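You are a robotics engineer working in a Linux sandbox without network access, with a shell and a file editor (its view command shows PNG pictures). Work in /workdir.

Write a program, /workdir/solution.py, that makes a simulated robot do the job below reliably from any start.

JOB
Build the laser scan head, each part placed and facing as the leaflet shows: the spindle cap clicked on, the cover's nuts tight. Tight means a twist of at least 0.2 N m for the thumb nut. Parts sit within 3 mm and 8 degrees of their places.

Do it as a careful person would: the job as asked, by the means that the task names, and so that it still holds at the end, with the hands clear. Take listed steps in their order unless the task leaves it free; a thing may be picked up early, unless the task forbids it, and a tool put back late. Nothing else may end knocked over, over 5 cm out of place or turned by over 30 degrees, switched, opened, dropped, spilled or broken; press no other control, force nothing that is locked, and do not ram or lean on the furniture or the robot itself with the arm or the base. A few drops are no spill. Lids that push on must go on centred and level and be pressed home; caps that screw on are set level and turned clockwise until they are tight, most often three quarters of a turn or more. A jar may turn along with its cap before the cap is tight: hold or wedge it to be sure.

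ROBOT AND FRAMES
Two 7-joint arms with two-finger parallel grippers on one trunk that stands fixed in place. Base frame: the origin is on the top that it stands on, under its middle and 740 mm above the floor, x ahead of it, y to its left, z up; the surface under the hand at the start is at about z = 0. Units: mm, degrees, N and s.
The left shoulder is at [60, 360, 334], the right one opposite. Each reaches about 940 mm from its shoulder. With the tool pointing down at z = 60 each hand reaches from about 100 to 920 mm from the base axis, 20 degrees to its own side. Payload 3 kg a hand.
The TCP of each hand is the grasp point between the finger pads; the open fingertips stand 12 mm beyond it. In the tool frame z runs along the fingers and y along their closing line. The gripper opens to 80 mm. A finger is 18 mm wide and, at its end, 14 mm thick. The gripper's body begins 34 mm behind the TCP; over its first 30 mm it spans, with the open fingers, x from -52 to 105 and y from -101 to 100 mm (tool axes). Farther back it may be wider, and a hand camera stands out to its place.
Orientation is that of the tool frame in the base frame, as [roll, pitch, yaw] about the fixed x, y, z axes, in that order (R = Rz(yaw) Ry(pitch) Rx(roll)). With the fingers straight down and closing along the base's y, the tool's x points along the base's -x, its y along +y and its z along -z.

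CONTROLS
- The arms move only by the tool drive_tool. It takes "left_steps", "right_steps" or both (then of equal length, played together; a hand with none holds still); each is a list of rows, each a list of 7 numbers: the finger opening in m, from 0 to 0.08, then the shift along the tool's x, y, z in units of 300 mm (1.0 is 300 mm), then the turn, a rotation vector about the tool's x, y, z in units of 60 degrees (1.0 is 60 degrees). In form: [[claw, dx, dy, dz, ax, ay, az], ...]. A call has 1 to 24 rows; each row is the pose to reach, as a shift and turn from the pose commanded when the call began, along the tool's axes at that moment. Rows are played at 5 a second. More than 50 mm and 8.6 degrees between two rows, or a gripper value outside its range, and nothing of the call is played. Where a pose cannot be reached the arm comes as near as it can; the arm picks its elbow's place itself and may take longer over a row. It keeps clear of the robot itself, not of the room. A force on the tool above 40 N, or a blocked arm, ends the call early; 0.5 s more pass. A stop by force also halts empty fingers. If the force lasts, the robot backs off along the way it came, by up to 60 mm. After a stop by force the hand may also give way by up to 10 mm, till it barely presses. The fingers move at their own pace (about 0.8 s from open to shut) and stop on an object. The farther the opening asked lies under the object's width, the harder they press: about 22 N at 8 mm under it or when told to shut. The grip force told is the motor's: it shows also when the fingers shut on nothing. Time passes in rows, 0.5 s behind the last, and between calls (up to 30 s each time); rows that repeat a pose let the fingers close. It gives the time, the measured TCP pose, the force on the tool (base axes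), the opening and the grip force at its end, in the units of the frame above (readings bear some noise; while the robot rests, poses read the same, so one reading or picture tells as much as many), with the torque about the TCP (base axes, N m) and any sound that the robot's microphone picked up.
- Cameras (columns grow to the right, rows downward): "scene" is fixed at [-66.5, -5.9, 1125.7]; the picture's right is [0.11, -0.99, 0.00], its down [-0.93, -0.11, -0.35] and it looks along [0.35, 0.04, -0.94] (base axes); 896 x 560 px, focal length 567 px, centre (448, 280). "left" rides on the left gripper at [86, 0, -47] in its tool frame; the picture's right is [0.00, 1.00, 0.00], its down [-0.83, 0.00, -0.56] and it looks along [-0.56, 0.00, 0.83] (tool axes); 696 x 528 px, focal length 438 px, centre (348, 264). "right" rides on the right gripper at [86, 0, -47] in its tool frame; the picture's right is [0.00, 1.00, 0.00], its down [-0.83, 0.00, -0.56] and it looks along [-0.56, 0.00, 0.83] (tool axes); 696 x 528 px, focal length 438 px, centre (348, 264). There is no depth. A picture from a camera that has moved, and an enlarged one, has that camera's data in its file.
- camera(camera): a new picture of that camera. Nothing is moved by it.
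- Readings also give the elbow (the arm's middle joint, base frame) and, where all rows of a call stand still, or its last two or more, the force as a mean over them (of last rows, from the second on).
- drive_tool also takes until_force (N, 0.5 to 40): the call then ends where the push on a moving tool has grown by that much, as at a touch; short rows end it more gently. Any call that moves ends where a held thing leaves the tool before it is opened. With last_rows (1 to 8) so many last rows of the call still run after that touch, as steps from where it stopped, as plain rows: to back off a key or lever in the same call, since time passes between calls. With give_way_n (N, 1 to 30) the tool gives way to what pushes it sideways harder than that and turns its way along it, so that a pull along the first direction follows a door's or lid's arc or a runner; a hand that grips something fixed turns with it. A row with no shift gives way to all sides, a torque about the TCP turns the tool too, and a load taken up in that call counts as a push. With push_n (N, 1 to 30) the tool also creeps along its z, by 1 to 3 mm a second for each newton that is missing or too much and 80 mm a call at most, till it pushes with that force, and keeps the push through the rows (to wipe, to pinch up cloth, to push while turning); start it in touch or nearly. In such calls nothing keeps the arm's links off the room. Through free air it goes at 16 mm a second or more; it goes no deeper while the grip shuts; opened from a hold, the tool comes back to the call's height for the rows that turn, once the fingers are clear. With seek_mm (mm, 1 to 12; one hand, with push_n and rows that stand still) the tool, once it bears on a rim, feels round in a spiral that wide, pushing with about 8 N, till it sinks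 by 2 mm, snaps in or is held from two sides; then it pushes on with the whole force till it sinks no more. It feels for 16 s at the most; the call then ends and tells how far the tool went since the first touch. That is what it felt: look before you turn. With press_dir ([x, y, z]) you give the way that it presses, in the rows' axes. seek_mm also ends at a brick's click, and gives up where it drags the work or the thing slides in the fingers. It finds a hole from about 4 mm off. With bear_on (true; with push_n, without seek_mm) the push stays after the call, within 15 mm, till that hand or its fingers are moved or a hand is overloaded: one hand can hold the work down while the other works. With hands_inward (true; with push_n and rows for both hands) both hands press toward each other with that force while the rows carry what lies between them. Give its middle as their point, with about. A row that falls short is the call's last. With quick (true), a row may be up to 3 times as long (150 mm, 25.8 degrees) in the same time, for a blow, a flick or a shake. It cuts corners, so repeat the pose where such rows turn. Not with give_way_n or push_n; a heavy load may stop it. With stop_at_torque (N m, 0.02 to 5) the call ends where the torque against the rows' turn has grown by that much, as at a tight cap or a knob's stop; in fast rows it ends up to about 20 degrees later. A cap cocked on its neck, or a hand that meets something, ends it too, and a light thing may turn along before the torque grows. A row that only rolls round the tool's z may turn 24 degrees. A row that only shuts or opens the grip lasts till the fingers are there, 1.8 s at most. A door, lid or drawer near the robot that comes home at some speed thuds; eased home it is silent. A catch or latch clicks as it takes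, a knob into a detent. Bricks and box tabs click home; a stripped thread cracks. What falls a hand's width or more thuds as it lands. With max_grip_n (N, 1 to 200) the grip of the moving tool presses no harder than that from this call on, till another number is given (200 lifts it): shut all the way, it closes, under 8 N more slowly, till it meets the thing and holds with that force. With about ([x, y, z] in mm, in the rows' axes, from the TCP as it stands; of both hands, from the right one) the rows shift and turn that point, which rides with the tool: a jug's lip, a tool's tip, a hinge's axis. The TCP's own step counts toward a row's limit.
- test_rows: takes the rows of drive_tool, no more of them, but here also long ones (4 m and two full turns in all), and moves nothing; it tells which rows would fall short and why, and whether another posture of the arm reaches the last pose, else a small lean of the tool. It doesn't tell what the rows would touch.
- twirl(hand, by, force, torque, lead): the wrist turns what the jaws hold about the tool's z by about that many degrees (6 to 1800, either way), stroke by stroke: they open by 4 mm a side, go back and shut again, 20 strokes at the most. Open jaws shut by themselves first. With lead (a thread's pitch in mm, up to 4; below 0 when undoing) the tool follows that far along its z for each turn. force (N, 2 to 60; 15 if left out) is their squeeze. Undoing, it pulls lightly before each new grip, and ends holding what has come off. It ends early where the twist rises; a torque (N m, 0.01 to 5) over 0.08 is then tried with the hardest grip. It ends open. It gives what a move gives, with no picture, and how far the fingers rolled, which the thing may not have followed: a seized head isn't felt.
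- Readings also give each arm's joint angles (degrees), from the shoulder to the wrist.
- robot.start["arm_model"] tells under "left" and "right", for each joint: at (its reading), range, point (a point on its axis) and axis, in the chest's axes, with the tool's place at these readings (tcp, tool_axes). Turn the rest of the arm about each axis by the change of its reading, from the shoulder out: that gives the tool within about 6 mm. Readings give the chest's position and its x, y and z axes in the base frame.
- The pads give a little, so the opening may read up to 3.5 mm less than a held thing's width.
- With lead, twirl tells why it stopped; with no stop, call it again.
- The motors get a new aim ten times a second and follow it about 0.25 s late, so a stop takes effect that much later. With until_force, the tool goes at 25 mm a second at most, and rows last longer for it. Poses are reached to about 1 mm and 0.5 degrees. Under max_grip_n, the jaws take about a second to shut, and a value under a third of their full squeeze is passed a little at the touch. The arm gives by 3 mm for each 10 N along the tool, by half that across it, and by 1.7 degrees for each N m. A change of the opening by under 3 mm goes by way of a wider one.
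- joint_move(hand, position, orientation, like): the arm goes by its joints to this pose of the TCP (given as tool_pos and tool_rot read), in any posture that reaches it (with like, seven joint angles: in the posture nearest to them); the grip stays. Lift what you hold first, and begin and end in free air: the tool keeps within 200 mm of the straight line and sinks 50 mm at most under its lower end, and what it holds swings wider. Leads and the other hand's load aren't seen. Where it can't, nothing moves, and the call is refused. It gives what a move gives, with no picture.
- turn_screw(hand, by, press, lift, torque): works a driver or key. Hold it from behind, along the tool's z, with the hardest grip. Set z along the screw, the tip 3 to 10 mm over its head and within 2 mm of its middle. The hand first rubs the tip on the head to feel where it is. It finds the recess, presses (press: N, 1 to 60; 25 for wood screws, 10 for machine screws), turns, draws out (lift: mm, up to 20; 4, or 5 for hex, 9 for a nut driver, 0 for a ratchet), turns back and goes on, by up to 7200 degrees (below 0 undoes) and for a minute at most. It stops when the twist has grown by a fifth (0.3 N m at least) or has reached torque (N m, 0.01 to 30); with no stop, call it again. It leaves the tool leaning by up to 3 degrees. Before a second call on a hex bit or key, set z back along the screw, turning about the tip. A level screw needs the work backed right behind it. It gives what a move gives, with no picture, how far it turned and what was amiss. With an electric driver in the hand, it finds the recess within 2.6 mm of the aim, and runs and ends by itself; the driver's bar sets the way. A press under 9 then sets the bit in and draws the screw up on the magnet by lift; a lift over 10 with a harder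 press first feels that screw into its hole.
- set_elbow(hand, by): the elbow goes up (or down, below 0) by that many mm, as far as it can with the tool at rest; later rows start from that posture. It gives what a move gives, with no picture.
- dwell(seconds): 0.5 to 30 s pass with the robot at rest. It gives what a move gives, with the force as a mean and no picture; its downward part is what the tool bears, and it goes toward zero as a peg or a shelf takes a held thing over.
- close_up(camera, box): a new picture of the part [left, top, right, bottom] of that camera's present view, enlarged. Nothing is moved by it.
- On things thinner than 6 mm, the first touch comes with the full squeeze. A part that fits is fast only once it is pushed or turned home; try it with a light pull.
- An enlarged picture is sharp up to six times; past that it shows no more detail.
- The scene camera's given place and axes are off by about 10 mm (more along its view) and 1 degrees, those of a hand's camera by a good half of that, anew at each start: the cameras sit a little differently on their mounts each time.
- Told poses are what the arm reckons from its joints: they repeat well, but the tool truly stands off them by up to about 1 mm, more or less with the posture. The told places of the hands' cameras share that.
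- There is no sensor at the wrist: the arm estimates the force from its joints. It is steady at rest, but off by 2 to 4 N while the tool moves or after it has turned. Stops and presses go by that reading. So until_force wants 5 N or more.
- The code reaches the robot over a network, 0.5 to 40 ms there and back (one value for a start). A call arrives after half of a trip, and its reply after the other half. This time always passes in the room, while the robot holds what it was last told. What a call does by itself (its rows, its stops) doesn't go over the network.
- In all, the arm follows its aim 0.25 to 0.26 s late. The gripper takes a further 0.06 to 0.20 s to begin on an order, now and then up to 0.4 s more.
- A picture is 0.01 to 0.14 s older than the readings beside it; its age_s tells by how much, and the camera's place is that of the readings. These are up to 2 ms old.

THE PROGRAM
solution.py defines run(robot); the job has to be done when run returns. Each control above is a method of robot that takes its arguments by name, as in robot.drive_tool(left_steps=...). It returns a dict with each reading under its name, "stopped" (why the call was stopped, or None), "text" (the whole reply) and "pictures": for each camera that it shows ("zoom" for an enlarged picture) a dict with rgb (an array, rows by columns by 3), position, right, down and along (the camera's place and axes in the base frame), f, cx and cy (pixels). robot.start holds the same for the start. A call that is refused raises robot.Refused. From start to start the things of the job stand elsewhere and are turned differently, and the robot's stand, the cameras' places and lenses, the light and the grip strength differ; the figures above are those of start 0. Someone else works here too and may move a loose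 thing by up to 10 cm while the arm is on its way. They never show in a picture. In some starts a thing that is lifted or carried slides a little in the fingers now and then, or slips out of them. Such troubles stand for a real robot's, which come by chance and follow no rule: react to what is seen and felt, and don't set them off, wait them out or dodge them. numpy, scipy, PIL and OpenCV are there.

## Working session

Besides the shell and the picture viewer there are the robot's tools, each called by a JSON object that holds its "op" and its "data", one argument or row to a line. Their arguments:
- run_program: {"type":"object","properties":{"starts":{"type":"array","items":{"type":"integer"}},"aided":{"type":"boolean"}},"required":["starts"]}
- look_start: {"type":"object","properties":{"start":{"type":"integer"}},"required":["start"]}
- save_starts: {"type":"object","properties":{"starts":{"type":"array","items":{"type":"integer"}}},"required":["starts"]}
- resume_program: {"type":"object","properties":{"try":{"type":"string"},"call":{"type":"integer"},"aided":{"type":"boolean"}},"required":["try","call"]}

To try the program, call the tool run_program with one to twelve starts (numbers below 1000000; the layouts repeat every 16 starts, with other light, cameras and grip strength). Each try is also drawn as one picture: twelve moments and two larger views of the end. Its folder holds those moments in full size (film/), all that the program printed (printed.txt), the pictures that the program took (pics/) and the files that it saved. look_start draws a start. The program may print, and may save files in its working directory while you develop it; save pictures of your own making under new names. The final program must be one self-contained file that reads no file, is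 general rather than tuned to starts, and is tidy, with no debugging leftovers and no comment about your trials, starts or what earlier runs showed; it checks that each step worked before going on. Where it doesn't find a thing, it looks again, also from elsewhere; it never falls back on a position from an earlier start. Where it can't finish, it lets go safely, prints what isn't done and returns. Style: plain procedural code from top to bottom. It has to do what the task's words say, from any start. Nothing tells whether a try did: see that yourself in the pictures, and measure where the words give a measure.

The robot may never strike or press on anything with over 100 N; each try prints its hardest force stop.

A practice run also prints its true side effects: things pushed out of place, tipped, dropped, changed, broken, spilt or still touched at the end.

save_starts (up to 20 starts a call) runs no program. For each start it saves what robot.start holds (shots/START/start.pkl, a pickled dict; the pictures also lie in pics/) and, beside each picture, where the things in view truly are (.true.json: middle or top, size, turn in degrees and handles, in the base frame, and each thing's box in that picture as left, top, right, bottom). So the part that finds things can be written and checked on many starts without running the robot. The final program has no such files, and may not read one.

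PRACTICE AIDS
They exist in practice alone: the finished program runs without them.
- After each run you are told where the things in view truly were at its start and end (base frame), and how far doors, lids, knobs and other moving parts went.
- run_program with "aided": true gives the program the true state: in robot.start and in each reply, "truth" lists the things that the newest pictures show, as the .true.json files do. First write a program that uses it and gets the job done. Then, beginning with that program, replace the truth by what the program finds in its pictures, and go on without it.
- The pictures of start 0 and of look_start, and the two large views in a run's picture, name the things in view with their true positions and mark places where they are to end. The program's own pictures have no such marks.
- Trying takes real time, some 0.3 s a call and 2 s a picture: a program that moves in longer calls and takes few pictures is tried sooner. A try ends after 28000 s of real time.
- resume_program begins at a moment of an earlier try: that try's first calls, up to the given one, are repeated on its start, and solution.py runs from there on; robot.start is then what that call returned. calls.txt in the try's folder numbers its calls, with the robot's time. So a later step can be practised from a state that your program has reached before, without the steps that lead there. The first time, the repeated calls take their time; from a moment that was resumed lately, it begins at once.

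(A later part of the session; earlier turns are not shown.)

```bash
cd /workdir; wc -l src/*; cat build.sh; cat src/00_head.py src/15_things.py
```

```text
    84 src/00_head.py
    88 src/10_shapes.py
   155 src/15_things.py
    86 src/20_edges.py
   110 src/30_arm.py
   245 src/40_motion.py
    70 src/45_views.py
   131 src/50_search.py
   183 src/60_survey.py
    62 src/62_lost.py
   232 src/65_plans.py
   411 src/70_handling.py
    41 src/90_run.py
  1898 total
#!/bin/bash
# ./build.sh [dev|final] [extra file]
cd /workdir
if [ "$1" = final ]; then cat src/*.py | grep -v '# DEV$' > solution.py; else cat src/*.py dev/notes.py $2 dev/wrap.py > solution.py; fi
python -c "import ast;ast.parse(open('solution.py').read())" && wc -l solution.py
"""Builds the laser scan head with two arms, guided by the hand cameras.

Lengths are in mm and angles in degrees. A pose is a 4x4 matrix; where nothing else is said, it is
given in the robot's base frame.
"""
import cv2
import numpy as np
from scipy import fft, ndimage
from scipy.optimize import least_squares
from scipy.spatial import ConvexHull, cKDTree
from scipy.spatial.transform import Rotation

HANDS = ("left", "right")


# ---------------------------------------------------------------- poses

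def pose(position=(0, 0, 0), rotation=None):
    matrix = np.eye(4)
    matrix[:3, 3] = position
    if rotation is not None:
        matrix[:3, :3] = rotation
    return matrix


def shift(x=0.0, y=0.0, z=0.0):
    return pose((x, y, z))


def turn(x=0.0, y=0.0, z=0.0):
    """The pose that turns about this rotation vector."""
    return pose(rotation=cv2.Rodrigues(np.radians([float(x), float(y), float(z)]))[0])


def nudge(numbers):
    """The pose of a shift (three numbers) and a turn (three more)."""
    return shift(*numbers[:3]) @ turn(*numbers[3:])


def inverse(matrix):
    return pose(-matrix[:3, :3].T @ matrix[:3, 3], matrix[:3, :3].T)


def apply(matrix, points):
    return np.asarray(points) @ matrix[:3, :3].T + matrix[:3, 3]


def turn_vector(matrix):
    return Rotation.from_matrix(matrix[:3, :3]).as_rotvec(degrees=True)


def gap(a, b):
    """How far two poses lie apart: (mm, degrees)."""
    return np.linalg.norm(a[:3, 3] - b[:3, 3]), np.linalg.norm(turn_vector(inverse(a) @ b))


def blend(a, b, share):
    between = inverse(a) @ b
    return a @ shift(*between[:3, 3] * share) @ turn(*turn_vector(between) * share)


def yaw_of(matrix):
    return np.degrees(np.arctan2(matrix[1, 0], matrix[0, 0]))


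def tilt_of(matrix):
    return np.degrees(np.arccos(np.clip(matrix[2, 2], -1, 1)))


def facing(matrix, wanted):
    """The pose turned about the upright through the origin till it is most like the wanted one."""
    between = wanted[:3, :3] @ matrix[:3, :3].T
    return turn(z=np.degrees(np.arctan2(between[1, 0] - between[0, 1], between[0, 0] + between[1, 1]))) @ matrix


def downward(position, yaw, lean=0.0):
    """A tool pose with the fingers down and its x toward yaw; a lean above 0 raises the camera's side."""
    return shift(*position) @ turn(z=yaw) @ turn(x=180) @ turn(y=lean)


def unit(vectors):
    vectors = np.asarray(vectors, float)
    return vectors / np.maximum(np.linalg.norm(vectors, axis=-1, keepdims=True), 1e-12)

# ---------------------------------------------------------------- the things of the job

PLATE_TOP, RIM_TOP, HUB_TOP, SPINDLE_TOP, POST_TOP, STUD_TOP = 14, 22, 32, 57, 62, 72
POLYGON_HEIGHT, COVER_THICKNESS, STUD_X = 14, 4, 128
SPINDLE = (80, -36)

# Middle of each pocket on the chassis and half the footprint of its part. Parts face along the chassis' x.
POCKETS = {"laser module": (-88, 50, 20, 13), "corner mirror": (90, 50, 13, 13), "collimator lens": (-32, 50, 7, 16),
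           "slit plate": (6, 50, 7, 16), "beam shaper": (44, 50, 7, 16), "scan lens": (12, -36, 8, 28),
           "sloped mirror": (-42, -36, 11, 25), "beam sensor": (-94, -50, 9, 11)}


def block(half_x, half_y, height):
    return box((-half_x, half_x), (-half_y, half_y), (1, height))


def pocket_walls(x, y, half_x, half_y):
    section = [(0.4, PLATE_TOP), (0.4, RIM_TOP - 1.3), (1.6, RIM_TOP), (4.4, RIM_TOP), (4.4, PLATE_TOP)]
    signs = [(1, 1), (-1, 1), (-1, -1), (1, -1)]
    return [(np.array([(x + a * (half_x + out), y + b * (half_y + out), z) for a, b in pair for out, z in section]), GREY)
            for pair in zip(signs, signs[1:] + signs[:1])]


def chassis_solids():
    solids = [(box((-139.7, 139.7), (-84.7, 84.7), (2.8, PLATE_TOP)), WHITE)]
    for pocket in POCKETS.values():
        solids += pocket_walls(*pocket)
    for x in (-STUD_X, STUD_X):
        solids += [(prism(ring(5.5, 6, 30) + (x, y), (PLATE_TOP, POST_TOP)), BRASS) for y in (-73, 0, 73)]
        solids.append((np.vstack([prism(ring(2.9, 12) + (x, 0), (POST_TOP, STUD_TOP - 1.5)),
                                  prism(ring(2, 12) + (x, 0), (STUD_TOP,))]), WHITE))
    return solids + [(prism(ring(17.9) + SPINDLE, (PLATE_TOP, 27.8)), BLACK),
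                     (prism(ring(11) + SPINDLE, (27.8, HUB_TOP)), BLACK),
                     (np.vstack([prism(ring(4, 12) + SPINDLE, (HUB_TOP, 51)), prism(ring(1.5, 12) + SPINDLE, (SPINDLE_TOP,))]), WHITE)]


def part_solids():
    arch = [(-16, 1), (16, 1)] + [(16 * np.cos(a), 25 + 16 * np.sin(a)) for a in np.linspace(0, np.pi, 13)]
    lens = [(side * (8 - 5 * y * y), 28 * y) for side in (-1, 1) for y in np.linspace(-1, 1, 11)]
    slope = [(x + out, 25 - x + out) for x in (-9.2, 9.2) for out in (0, 0.6)]
    return {
        "laser module": [(block(20, 13, 37), BLACK), (prism(ring(8) + (0, 25), (20, 29.6), 0), BRASS),
                         (prism([(-10, 15.7), (10, 15.7), (0, 33.7)], (-13.1, -13), 1), WHITE)]
        + [(box((x - 0.9, x + 0.9), (-13, 13), (37, 41)), BLACK) for x in -17 + 6.6 * np.arange(6)],
        "corner mirror": [(block(13, 13, 12), WHITE), (prism([(13, 13), (-13, 13), (13, -13)], (12, 40)), BLACK),
                          (apply(turn(z=45), box((-0.8, 0), (-15, 15), (13, 37))), MIRROR)],
        "collimator lens": [(prism(arch, (-7, 7), 0), BLACK), (prism(ring(11.1) + (0, 25), (-7.1, 7.1), 0), WHITE)],
        "slit plate": [(block(7, 16, 42), WHITE), (box((-7.1, 7.1), (-8.1, 8.1), (23.3, 26.6)), BLACK)],
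        "beam shaper": [(block(7, 16, 36), RED), (box((-7.3, 7.3), (-11, 11), (20.1, 30.2)), WHITE)],
        "polygon mirror": [(prism(ring(27, 6, 30), (0, POLYGON_HEIGHT)), MIRROR),
                           (prism(ring(4.35, 16), (-0.1, POLYGON_HEIGHT + 0.1)), BLACK)],
        "spindle cap": [(prism(ring(10), (0, 14)), RED), (prism(ring(4.3, 16), (-0.1, 0)), BLACK)],
        "scan lens": [(block(8, 28, 14), RED), (prism(lens, (14, 35)), WHITE)],
        "sloped mirror": [(prism([(-11, 1), (11, 1), (11, 14), (-11, 36)], (-25, 25), 1), BLACK),
                          (prism(slope, (-23, 23), 1), MIRROR)],
        "beam sensor": [(block(9, 11, 32), WHITE), (prism(ring(6) + (0, 24), (9, 14.6), 0), BLACK)],
        "clear cover": [(bevelled_box((-40, 40), (-8, 8), (COVER_THICKNESS, 24), 2.7), SMOOTH_BLACK)]
        + [(prism(ring(radius, 16) + (x, 0), (COVER_THICKNESS - 0.1, COVER_THICKNESS + lift)), colour)
           for x in (-STUD_X, STUD_X) for radius, lift, colour in ((7.3, 0, BLACK), (3.8, 0.1, MIRROR))],
        "thumb nut": [(prism(ring(13.3), (6, 18)), BLACK), (prism(ring(9.5), (0, 6)), BRASS),
                      (prism(ring(3.3, 16), (-0.1, 18.1)), BLACK)]}


MODELS = {kind: build(solids) for kind, solids in part_solids().items()}
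MODELS["chassis"] = build(chassis_solids(), 3.0)
MODELS["leaflet"] = build([(prism([(-96, 2), (-92, 0), (42, 263), (38, 265)], (-210, 210), 0), WHITE)], 8.0)


# Points all over each thing, to keep clear of. The cover's plate hardly shows in pictures, so its model lacks it.
BODIES = {kind: np.vstack([model["points"], model["skin"]]) for kind, model in MODELS.items()}
BODIES["clear cover"] = np.vstack([BODIES["clear cover"], box(np.linspace(-140, 140, 41), np.linspace(-85, 85, 25), (0, COVER_THICKNESS))])
HULLS = {kind: body[ConvexHull(body).vertices] for kind, body in BODIES.items()}

# Where each part belongs on the chassis, in the leaflet's order.
HOMES = {kind: shift(*POCKETS[kind][:2], PLATE_TOP) for kind in ("laser module", "corner mirror", "collimator lens", "slit plate", "beam shaper")}
HOMES |= {"polygon mirror": shift(*SPINDLE, HUB_TOP), "spindle cap": shift(*SPINDLE, HUB_TOP + POLYGON_HEIGHT)}
HOMES |= {kind: shift(*POCKETS[kind][:2], PLATE_TOP) for kind in ("beam sensor", "sloped mirror", "scan lens")}
HOMES |= {"clear cover": shift(z=POST_TOP), "thumb nut 1": shift(STUD_X, 0, POST_TOP + COVER_THICKNESS),
          "thumb nut 2": shift(-STUD_X, 0, POST_TOP + COVER_THICKNESS)}

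# The parts that must be made fast, and how far above its place each sits until then.
FASTENERS = {"spindle cap": 2, "thumb nut 1": 6, "thumb nut 2": 6}

# How each part can be gripped: what speaks against it, the place of the TCP, the direction of the tool's x, and the width.
GRIPS = {"laser module": [(0, (1, 0, 30), 0, 26), (3, (4.8, 0, 30), 90, 49.6)],
         "corner mirror": [(0, (7.5, 0, 30), 0, 26), (0, (0, 7.5, 30), 90, 26), (1, (6.2, 6.2, 30), 135, 19.2)],
         "collimator lens": [(0, (0, 0, 28), 0, 32), (1, (0, 0, 29), 90, 14)],
         "slit plate": [(0, (0, 0, 30), 0, 32), (1, (0, 0, 30), 90, 14)],
         "beam shaper": [(0, (0, 0, 29), 0, 32), (1, (0, 0, 29), 90, 14)],
         "polygon mirror": [(0, (0, 0, 14.5), 90, 46.8)], "spindle cap": [(0, (0, 0, 15), 0, 20)],
         "beam sensor": [(0, (0, 0, 29), 0, 22), (3, (2.8, 0, 29), 90, 23.6)],
         "sloped mirror": [(0, (-3, 0, 28), 0, 50), (4, (0, 0, 14.5), 90, 22), (6, (0, 14, 14.5), 90, 22), (6, (0, -14, 14.5), 90, 22)],
         "scan lens": [(0, (0, 0, 29), 0, 56), (3, (0, 0, 17), 90, 16)],
         "clear cover": [(0, (0, 0, 19), 0, 16), (3, (24, 0, 19), 0, 16), (3, (-24, 0, 19), 0, 16)], "thumb nut": [(0, (0, 0, 17), 0, 25.5)]}

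# Into how many like views a thing falls when it is turned about its upright axis.
SYMMETRY = {"laser module": 1, "corner mirror": 1, "collimator lens": 2, "slit plate": 2, "beam shaper": 2, "polygon mirror": 6,
            "spindle cap": 16, "beam sensor": 1, "sloped mirror": 1, "scan lens": 2, "clear cover": 2, "thumb nut": 20, "chassis": 1}
SMALL_PARTS = [kind for kind in SYMMETRY if kind not in ("clear cover", "chassis")]


def kind_of(name):
    return name.rstrip(" 12")


def standing(kind, step):
    return [turn(z=yaw) for yaw in np.arange(0, 360 / SYMMETRY[kind], step)]


def like_poses(kind, placed):
    """The poses in which a thing looks as it does in this one."""
    return [placed @ turn(z=360 * k / SYMMETRY[kind]) for k in range(SYMMETRY[kind])]


def nearest_like(kind, placed, wanted):
    return min(like_poses(kind, placed), key=lambda like: gap(like, wanted)[1])


def lying(kind, turned):
    """The pose of a part that is turned so, with its middle above the origin and its lowest point on the bench."""
    return shift(*-apply(turned, MODELS[kind]["middle"])[:2], -apply(turned, HULLS[kind])[:, 2].min()) @ turned


def centre_of_mass(model):
    grid = box(*np.linspace(model["corners"].min(0), model["corners"].max(0), 20).T)
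    return grid[distances(model, grid) < 0.01].mean(0)


def weight_height(kind, ups):
    """How high a part's weight lies above the bench when these directions of its own point up."""
    return ((WEIGHTS[kind] - HULLS[kind]) @ unit(ups).T).max(0)


def rests(kind):
    """The poses in which a part can come to rest, the upright one first."""
    found = [np.eye(4)]
    for up in sorted(-ConvexHull(HULLS[kind]).equations[:, :3], key=lambda up: weight_height(kind, [up])[0]):
        steady = weight_height(kind, up + 0.22 * BALL_POINTS).min() > weight_height(kind, [up])[0] - 0.01
        known = any(like[2, :3] @ up > 0.96 for rest in found for like in like_poses(kind, rest))
        if steady and not known and kind != "clear cover" and (kind != "polygon mirror" or up[2] > -0.9):
            found.append(lying(kind, turn(x=np.degrees(np.arccos(up[2]))) @ turn(z=np.degrees(np.arctan2(up[0], up[1])))))
    return found


def settles_in(kind, up):
    """The rest into which a part falls for sure when it is let go with this direction upward, and by what angle."""
    rest = max((like for rest in RESTS[kind] for like in like_poses(kind, rest)), key=lambda like: like[2, :3] @ up)
    angle = np.arccos(min(rest[2, :3] @ up, 1))
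    sweep = np.linspace(0, 1.3 * angle + 0.17, 8)[:, None]
    heights = weight_height(kind, np.cos(sweep) * rest[2, :3] + np.sin(sweep) * unit(up - np.cos(angle) * rest[2, :3]))
    return (rest if angle < 0.04 or np.diff(heights).min() > 0 else None), np.degrees(angle)


WEIGHTS = {kind: centre_of_mass(MODELS[kind]) for kind in GRIPS}
RESTS = {kind: rests(kind) for kind in GRIPS}
```

```bash
cd /workdir; cat src/70_handling.py
```

```text
# ---------------------------------------------------------------- picking parts up

def find_again(cell, view, name, expected):
    """Looks for a part round the pose where it was last seen. Returns its pose or None."""
    kind = kind_of(name)
    model, upright = MODELS[kind], tilt_of(expected) < 4
    yaws = np.arange(0, 360 / SYMMETRY[kind], 200 / model["radius"]) if upright else (-7, 0, 7)
    middle = (*expected[:2, 3], 15 + max(0, apply(expected, HULLS[kind])[:, 2].min() - 2))
    (score, found), = search([view], [(model, [turn(z=yaw) @ shift(*-expected[:2, 3]) @ expected for yaw in yaws])], middle, 20, 1.2)
    placed, quality = fit(model, [view], expected, (2.5, 2.5, 0.7, 0.05, 0.05, 4), CLOSING_IN, screens(cell, name), pose(expected[:3, 3]))
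    if score > 0:
        moved, better = fit(model, [view], found, (4, 4, 0.7, 0.05, 0.05, 8), CLOSING_IN, screens(cell, name), pose(found[:3, 3]))
        if better > quality + 0.08:
            note("MOVED", round(quality, 2), round(better, 2), gap(placed, moved))  # DEV
            placed, quality = moved, better
    note("find again", name, round(max(score, -9999)), round(quality, 2), against(cell, name, placed))  # DEV
    if upright and kind in ("spindle cap", "thumb nut"):
        placed = pose(placed[:3, 3], expected[:3, :3])
    return nearest_like(kind, placed, expected) if quality > 0.5 else None


def come_down(cell, plan):
    """Brings the open fingers to their place at a part, which is looked for anew on the way. Tells whether they are there."""
    name, hand, grip, things = plan["name"], plan["hand"], plan["grip"], cell["things"]
    planned = things[name] @ grip
    hovering = shift(*plan["back"]) @ planned
    park(cell, other(hand))
    set_fingers(cell, hand, plan["width"] + OPEN_BY)
    if not (travel(cell, hand, plan["posture"], hovering) and can_glide(cell, hand, planned)):
        note("REFUSED pick", cell["readings"]["stopped"])  # DEV
        cell["refused"].append((hand, planned))
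        return False
    for share in (0.55, 0):
        things[name] = find_again(cell, take_view(cell, hand), name, things[name])
        if things[name] is None or max(gap(things[name] @ grip, planned)) > 8:
            break
        if glide(cell, hand, shift(*share * plan["back"]) @ things[name] @ grip, 15, until_force=12)["stopped"]:
            note("STOPPED at grip", np.array(gap(tool_pose(cell, hand), things[name] @ grip)))  # DEV
            cell["refused"].append((hand, planned))
            break
    else:
        return True
    if things[name] is None:
        del things[name]
        cell["refused"].append((hand, planned))
    glide(cell, hand, hovering)
    return False


def holds(cell, hand):
    """Tells whether the fingers still have their part; if not, it counts as lost."""
    if cell["held"][hand] and abs(grip_width(cell, hand) - cell["widths"][hand]) > 3.5:
        note("LOST", cell["held"][hand][0], grip_width(cell, hand), cell["readings"]["stopped"], cell["readings"].get("heard"))  # DEV
        checkpoint(cell)  # DEV
        cell["held"][hand] = None
    return cell["held"][hand] is not None


def pick(cell, plan):
    """Takes a part off the bench as planned. Tells whether the hand has it."""
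    name, hand = plan["name"], plan["hand"]
    if not come_down(cell, plan):
        return False
    set_fingers(cell, hand, 0)
    tool = tool_pose(cell, hand)
    hold = inverse(tool) @ cell["things"].pop(name)
    off = hold @ plan["grip"]
    cell["held"][hand] = (name, nudge((0, -off[1, 3], 0, *-turn_vector(off) * (1, 0, 1))) @ hold)
    cell["widths"][hand] = plan["width"] - 0.7
    note("shut", grip_width(cell, hand), "of", plan["width"], cell["readings"][hand + "_gripper_force"])  # DEV
    if not holds(cell, hand):
        set_fingers(cell, hand, plan["width"] + OPEN_BY)
    for target in shifted(tool, plan["way"]):
        glide(cell, hand, target)
    note("lifted", grip_width(cell, hand), cell["readings"][hand + "_wrist_force"], cell["readings"]["stopped"])  # DEV
    return holds(cell, hand)


def push(cell, plan):
    """Pushes the cover along the bench as planned."""
    if come_down(cell, plan):
        hand = plan["hand"]
        glide(cell, hand, shift(*plan["way"][0]) @ tool_pose(cell, hand), 5, until_force=15)
        glide(cell, hand, shift(*-4 * unit(plan["way"][0])) @ tool_pose(cell, hand))
        glide(cell, hand, shift(*UP) @ tool_pose(cell, hand))
        cell["things"][plan["name"]] = plan["goal"]


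# ---------------------------------------------------------------- watching a held part

def measure_chassis(cell, view, spread):
    """The chassis' pose in a close view, or None."""
    known = cell["things"]["chassis"]
    placed, quality = fit(MODELS["chassis"], [view], level(known, known[2, 3]), spread, CLOSING_IN, screens(cell, "chassis"))
    note("chassis", round(quality, 2), (inverse(known) @ placed)[:3, 3], turn_vector(inverse(known) @ placed))  # DEV
    return placed if quality > 0.5 else None


def measure_hold(cell, hand, views):
    """Measures how the part sits in the fingers, also if it has slid. Tells whether it was found there."""
    name, hold = cell["held"][hand]
    model, tool, hiding = MODELS[kind_of(name)], tool_pose(cell, hand), screens(cell, name)
    firm = (1.5, 0.7, 1, 0.4, 0.7, 0.6) if name == "clear cover" else (0.4, 0.7, 0.4, 0.4, 0.4, 0.8)
    placed, quality = fit(model, views, tool @ hold, firm, CLOSING_IN[2 * (name != "clear cover"):], hiding, tool)
    if quality < 0.85:
        slid, better = max((fit(model, views, tool @ nudge((x, 0, z, 0, angle, 0)) @ hold, (2, 0.5, 2, 0.4, 4, 0.8), CLOSING_IN, hiding, tool)
                            for x in (-4, 0, 4) for z in (0, 5) for angle in (-8, 0, 8)), key=lambda r: r[1])
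        if better > quality + 0.15:
            note("SLID", round(quality, 2), round(better, 2))  # DEV
            placed, quality = slid, better
    change = inverse(tool) @ placed @ inverse(hold)  # DEV
    note("hold", round(quality, 2), change[:3, 3], turn_vector(change), against(cell, name, placed))  # DEV
    cell["held"][hand] = (name, inverse(tool) @ placed)
    return quality > 0.3


def bring_watcher(cell, hand, points):
    """Takes a free hand to where its camera sees these points past the other arm."""
    scene, options = surroundings(cell, ["chassis", *cell["built"]]), []
    for side in range(0, 360, 20):
        for lean in (-15, 5):
            tool = looking_at(points.mean(0), side, 340, lean)
            rays = np.linspace(points, apply(tool, LENS), 30).reshape(1, -1, 3)
            sight = min(body_distance(cell, hand, PARKED, rays, np.full(rays.shape[1], -1))[0], scene.query(rays)[0].min())
            if sight > 5:
                cost, posture = free_posture(cell, hand, tool)
                options += [(cost + 3 * abs(tool[:3, 0] @ unit(points[1] - points[0])), posture, tool)] if np.isfinite(cost) else []
    return any(travel(cell, hand, posture, tool) for _, posture, tool in sorted(options, key=lambda option: option[0])[:5])


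def take_bearings(cell, hand, watched):
    """Views by the hand, and if watched also by the other one, in which the chassis has been found and measured."""
    views = []
    view = take_view(cell, hand)
    placed = measure_chassis(cell, view, (2, 2, 0.7, 0.1, 0.1, 0.7))
    if placed is not None:
        set_chassis(cell, placed)
        views.append(view)
    if watched:
        view = take_sharp_view(cell, other(hand))
        placed = measure_chassis(cell, view, (2, 2, 2, 0.3, 0.3, 0.5))
        if placed is not None:
            view["camera"] = cell["things"]["chassis"] @ inverse(placed) @ view["camera"]
            views.append(view)
    return views


# ---------------------------------------------------------------- setting parts down

# The height at which a part first meets what guides it, where that is not a pocket's rim.
ENTRIES = {"polygon mirror": SPINDLE_TOP, "spindle cap": SPINDLE_TOP, "clear cover": STUD_TOP, "thumb nut": STUD_TOP}


def carry(cell, hand, goals):
    """Carries the held part to above the easiest of these poses. Returns that pose or None."""
    name, hold = cell["held"][hand]
    park(cell, other(hand))
    scene, opening = surroundings(cell), grip_width(cell, hand) + LOOSEN_BY
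    stances = [(*stance(cell, hand, scene, way_down(name, goal @ inverse(hold)), opening), goal) for goal in goals]
    for cost, posture, goal in sorted(stances, key=lambda r: r[0])[:3]:
        if np.isfinite(cost):
            arrived = travel(cell, hand, posture, shift(*UP) @ goal @ inverse(hold))
            if not holds(cell, hand):
                return None
            if arrived and can_glide(cell, hand, goal @ inverse(hold)):
                return goal
            note("REFUSED carry", cell["readings"]["stopped"])  # DEV
            cell["refused"].append((hand, goal @ inverse(hold)))
    return None


def let_go(cell, hand, placed):
    name, _ = cell["held"][hand]
    set_fingers(cell, hand, max(cell["opening"][hand], cell["widths"][hand] + LOOSEN_BY + 1))
    cell["held"][hand], cell["things"][name] = None, placed


def set_down(cell, hand, goals):
    """Sets the held part on the bench. Tells whether it did."""
    hold = cell["held"][hand][1]
    goal = carry(cell, hand, goals)
    if goal is None:
        return False
    measure_hold(cell, hand, [take_view(cell, hand)])
    tool = goal @ inverse(cell["held"][hand][1])
    if hand_clearance(cell, surroundings(cell), tool, grip_width(cell, hand) + LOOSEN_BY) < 2:
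        tool = goal @ inverse(hold)
    glide(cell, hand, shift(z=20) @ tool, until_force=15)
    reply = glide(cell, hand, shift(z=-1) @ tool, 3, until_force=8)
    note("stood", reply["stopped"] is not None, tool_pose(cell, hand)[:3, 3] - tool[:3, 3], reply[hand + "_wrist_force"])  # DEV
    if not holds(cell, hand):
        return False
    let_go(cell, hand, goal)
    glide(cell, hand, shift(*UP) @ tool_pose(cell, hand))
    return True


def put_back(cell, hand, origin):
    """Frees the hand of a part that could not be seated: it goes back to where it came from, or else to a free spot."""
    name = cell["held"][hand][0]
    glide(cell, hand, shift(z=max(0, 170 - tool_pose(cell, hand)[2, 3])) @ tool_pose(cell, hand))
    rest = lying(kind_of(name), origin) if tilt_of(origin) > 8 else np.eye(4)
    places = [[goal @ rest for goal in spot] for spot in free_spots(cell, name, origin[:3, 3])]
    on_bench = apply(origin, HULLS[kind_of(name)])[:, 2].min() < 5
    for goals in [[origin], *places] if on_bench else places:
        if holds(cell, hand):
            set_down(cell, hand, goals)


def press_home(cell, hand, tool, slack):
    """Lowers the held part into its place, to within slack mm of where the tool stands at this pose. Tells whether it got there."""
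    height = np.inf
    for _ in range(4):
        reply = glide(cell, hand, shift(z=-1.5) @ tool, 2, until_force=10)
        before, height = height, tool_pose(cell, hand)[2, 3] - tool[2, 3]
        note("down", reply["stopped"] is not None, tool_pose(cell, hand)[:3, 3] - tool[:3, 3], reply[hand + "_wrist_force"], reply.get("heard"))  # DEV
        if height < slack or height > before - 0.3 or not holds(cell, hand):
            break
    if height >= slack and holds(cell, hand):
        call(cell, "drive_tool", **{hand + "_steps": [[0] * 7] * 2}, push_n=10, seek_mm=4, press_dir=(-tool[2, :3]).tolist())
        note("SEEK", cell["readings"]["stopped"], tool_pose(cell, hand)[:3, 3] - tool[:3, 3])  # DEV
    return tool_pose(cell, hand)[2, 3] - tool[2, 3] < slack and holds(cell, hand)


# ---------------------------------------------------------------- making parts fast

def click_on(cell, hand, tool):
    """Presses the cap down its spindle with the shut fingertips; tool is the pose that grips it when it is down."""
    above = shift(z=FASTENERS["spindle cap"] + 3 - (FINGER[:, ::2] @ tool[2, :3:2]).min()) @ tool
    glide(cell, hand, shift(z=8) @ above)
    set_fingers(cell, hand, 0)
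    for force in (25, 30, 30):
        if "spindle cap" in cell["loose"]:
            glide(cell, hand, above, 3, until_force=10)
            reply = call(cell, "drive_tool", **{hand + "_steps": [[0] * 7] * 4}, push_n=force, press_dir=(-tool[2, :3]).tolist())
            note("click", force, reply["stopped"], tool_pose(cell, hand)[:3, 3] - above[:3, 3], reply[hand + "_wrist_force"], reply.get("heard"))  # DEV
            glide(cell, hand, shift(z=8) @ above)


def roll_room(cell, hand, tool):
    """How far the hand, which is near this pose, can roll from it about its axis: degrees back and forth."""
    scene, ends = surroundings(cell, ["chassis", *HOMES]), []
    wrist = joints_now(cell, hand)[6] + turn_vector(inverse(tool) @ tool_pose(cell, hand))[2]
    low, high = cell["arms"][hand]["range"][6] + (12, -12)
    for step in (-5, 5):
        angle = 0
        while low < wrist - angle - step < high and abs(angle) < 140 and hand_clearance(cell, scene, tool @ turn(z=angle + step), 40) > 5:
            angle += step
        ends.append(angle)
    return max(ends[0], min(ends[1], 70) - 140), min(ends[1], max(ends[0], -70) + 140)


def stroke(cell, hand, opening, angle, stride, **options):
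    """Sets the fingers and then rolls the tool about its axis, by stride degrees a row."""
    cell["opening"][hand] = opening
    rolls = np.linspace(0, angle, min(24, int(abs(angle) / stride) + 2)).tolist()
    return call(cell, "drive_tool", **{hand + "_steps": [[opening / 1000, 0, 0, 0, 0, 0, roll / 60] for roll in rolls]}, **options)


def thread_on(cell, hand, tool):
    """Sets the held nut on its stud and gives it a first turn, so that it catches. Tells whether the hand still has it."""
    glide(cell, hand, shift(z=2) @ tool, 1.5, until_force=6)
    note("on stud", roll_room(cell, hand, tool), tool_pose(cell, hand)[:3, 3] - tool[:3, 3])  # DEV
    stroke(cell, hand, 0, roll_room(cell, hand, tool)[1], 10)
    return holds(cell, hand)


def tighten(cell, hand, name, tool, free):
    """Turns a nut down its stud, stroke by stroke; tool is the pose that grips it when it is down.

    The nut runs free for at least so many degrees. It is tight when its twist has ended three strokes running.
    """
    def roll():
        return turn_vector(inverse(tool) @ tool_pose(cell, hand))[2]

    back, forth = roll_room(cell, hand, tool)
    rolled, stops = 0, 0
    while rolled < 3000 and stops < 3:
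        stroke(cell, hand, 38, back - roll(), 22)
        start = roll()
        if abs(start - back) > 5:
            back = start + 3
        if gap(tool_pose(cell, hand), tool)[0] > 1:
            glide(cell, hand, tool @ turn(z=back))
        options = {"stride": 22} if rolled + forth - back < free else {"stride": 7, "stop_at_torque": 0.35}
        reply = stroke(cell, hand, 0, forth - back, **options)
        rolled += max(roll() - back, 20)
        stops = stops + 1 if "torque" in str(reply["stopped"]) else 0
        if reply["stopped"] or rolled > free: note("stroke", round(rolled), round(back), round(roll() - back), "STOP" if stops else reply["stopped"], tool_pose(cell, hand)[:3, 3] - tool[:3, 3], grip_width(cell, hand), reply.get("heard"))  # DEV
        if grip_width(cell, hand) < 20:
            break
    if stops == 3:
        cell["loose"].discard(name)
    set_fingers(cell, hand, 38)


def fasten(cell, hand, name, tool, free=0):
    """Makes a part fast that stands between the open fingers, if it is one that needs this."""
    if name == "spindle cap":
        click_on(cell, hand, tool)
    elif name in FASTENERS:
        tighten(cell, hand, name, tool, free)


# ---------------------------------------------------------------- installing parts

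def is_home(cell, name, placed, slack=0):
    """Whether a part at this pose is in its place, or up to slack mm above it."""
    home = cell["things"]["chassis"] @ HOMES[name]
    home = shift(z=np.clip(placed[2, 3] - home[2, 3], 0, slack)) @ home
    distance, angle = gap(placed, nearest_like(kind_of(name), home, placed))
    return distance < 2.8 and (tilt_of(placed) if SYMMETRY[kind_of(name)] > 2 else angle) < 5


def withdraw(cell, hand, name, watched=False):
    """Lifts the hand from a part that it has left in its place, and checks that part by eye."""
    things = cell["things"]
    glide(cell, hand, shift(*UP) @ tool_pose(cell, hand))
    home = inverse(things["chassis"]) @ things[name]
    views = take_bearings(cell, hand, watched)
    things[name] = things["chassis"] @ home
    placed, quality = fit(MODELS[kind_of(name)], views, things[name], (1.5, 1.5, 1, 1, 1, 2), CLOSING_IN, screens(cell, name))
    note("seated", round(quality, 2), (inverse(things[name]) @ placed)[:3, 3], turn_vector(inverse(things[name]) @ placed), against(cell, name))  # DEV
    if quality < 0.4 or not is_home(cell, name, placed):
        inspect(cell, name, apply(things[name], (0, 0, 15)))


def seat(cell, hand):
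    """Carries the held part to its place on the chassis, sets it in and makes it fast. If that fails, the hand keeps it."""
    name, things = cell["held"][hand][0], cell["things"]
    kind = kind_of(name)
    goal = carry(cell, hand, like_poses(kind, things["chassis"] @ HOMES[name]))
    if goal is None:
        return
    home = inverse(things["chassis"]) @ goal
    entry = ENTRIES.get(kind, RIM_TOP) - home[2, 3]

    def tool_at(height):
        return shift(z=height) @ things["chassis"] @ home @ inverse(cell["held"][hand][1])

    def lower_to(height):
        if not (holds(cell, hand) and measure_hold(cell, hand, take_bearings(cell, hand, watched))):
            return False
        if kind == "thumb nut" and (tilt_of(cell["held"][hand][1]) < 175 or np.linalg.norm(cell["held"][hand][1][:2, 3]) > 2.5):
            return False
        return not glide(cell, hand, tool_at(height), until_force=15)["stopped"] and holds(cell, hand)

    watched = False
    if kind == "clear cover":
        glide(cell, hand, tool_at(45), until_force=15)
        watched = bring_watcher(cell, other(hand), apply(goal, [(x, 0, 25) for x in (-STUD_X, STUD_X)]))
    for _ in range(3):
        if not (lower_to(entry + 10) and lower_to(entry + 3)):
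            return
        tool = tool_at(0)
        if thread_on(cell, hand, tool) if kind == "thumb nut" else press_home(cell, hand, tool, 1.6 + FASTENERS.get(name, 0)):
            let_go(cell, hand, things["chassis"] @ home)
            fasten(cell, hand, name, tool, 1650)
            return withdraw(cell, hand, name, watched)
        glide(cell, hand, shift(z=entry + 25) @ tool_pose(cell, hand))


def move(cell, plan):
    """Picks a part up and seats it or sets it down as planned; if that fails, it is put back."""
    name, hand, things = plan["name"], plan["hand"], cell["things"]
    origin = things[name]
    if not pick(cell, plan):
        return
    if plan["deed"] == "seat":
        seat(cell, hand)
    elif set_down(cell, hand, [plan["goal"]]) and plan["deed"] == "turn":
        inspect(cell, name, (*apply(plan["goal"], WEIGHTS[kind_of(name)])[:2], 15))
    if holds(cell, hand):
        put_back(cell, hand, origin)
        things.pop(name, None)


def refasten(cell, plan):
    """Comes back to a part that is in its place but not yet fast."""
    name, hand, things = plan["name"], plan["hand"], cell["things"]
    if come_down(cell, plan):
        down = shift(z=(things["chassis"] @ HOMES[name])[2, 3] - things[name][2, 3])
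        things[name] = down @ things[name]
        fasten(cell, hand, name, things[name] @ plan["grip"])
        withdraw(cell, hand, name)


def install(cell, name):
    """Gets one part into its place, whatever happens to it on the way. Tells whether it is there."""
    things = cell["things"]
    for _ in range(14):
        if any(cell["held"].values()) or name not in things and not any(locate(cell, name) for _ in range(3)):
            return False
        if is_home(cell, name, things[name]) and name not in cell["loose"]:
            return True
        in_place = is_home(cell, name, things[name], FASTENERS.get(name, 0))
        checkpoint(cell)  # DEV
        plan = plan_seating(cell, name) if in_place else next_move(cell, name)
        note("PLAN", name, plan and (plan["name"], plan["hand"], "fasten" if in_place else plan["deed"], float(round(plan["cost"], 1)), round(float(plan["width"]), 1), round(tilt_of(plan["grip"])), plan["posture"].round().tolist()))  # DEV
        if plan is None:
            cell["refused"].clear()
            del things[name]
        elif in_place:
            refasten(cell, plan)
        elif plan["deed"] == "push":
            push(cell, plan)
        else:
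            move(cell, plan)
    return False
```

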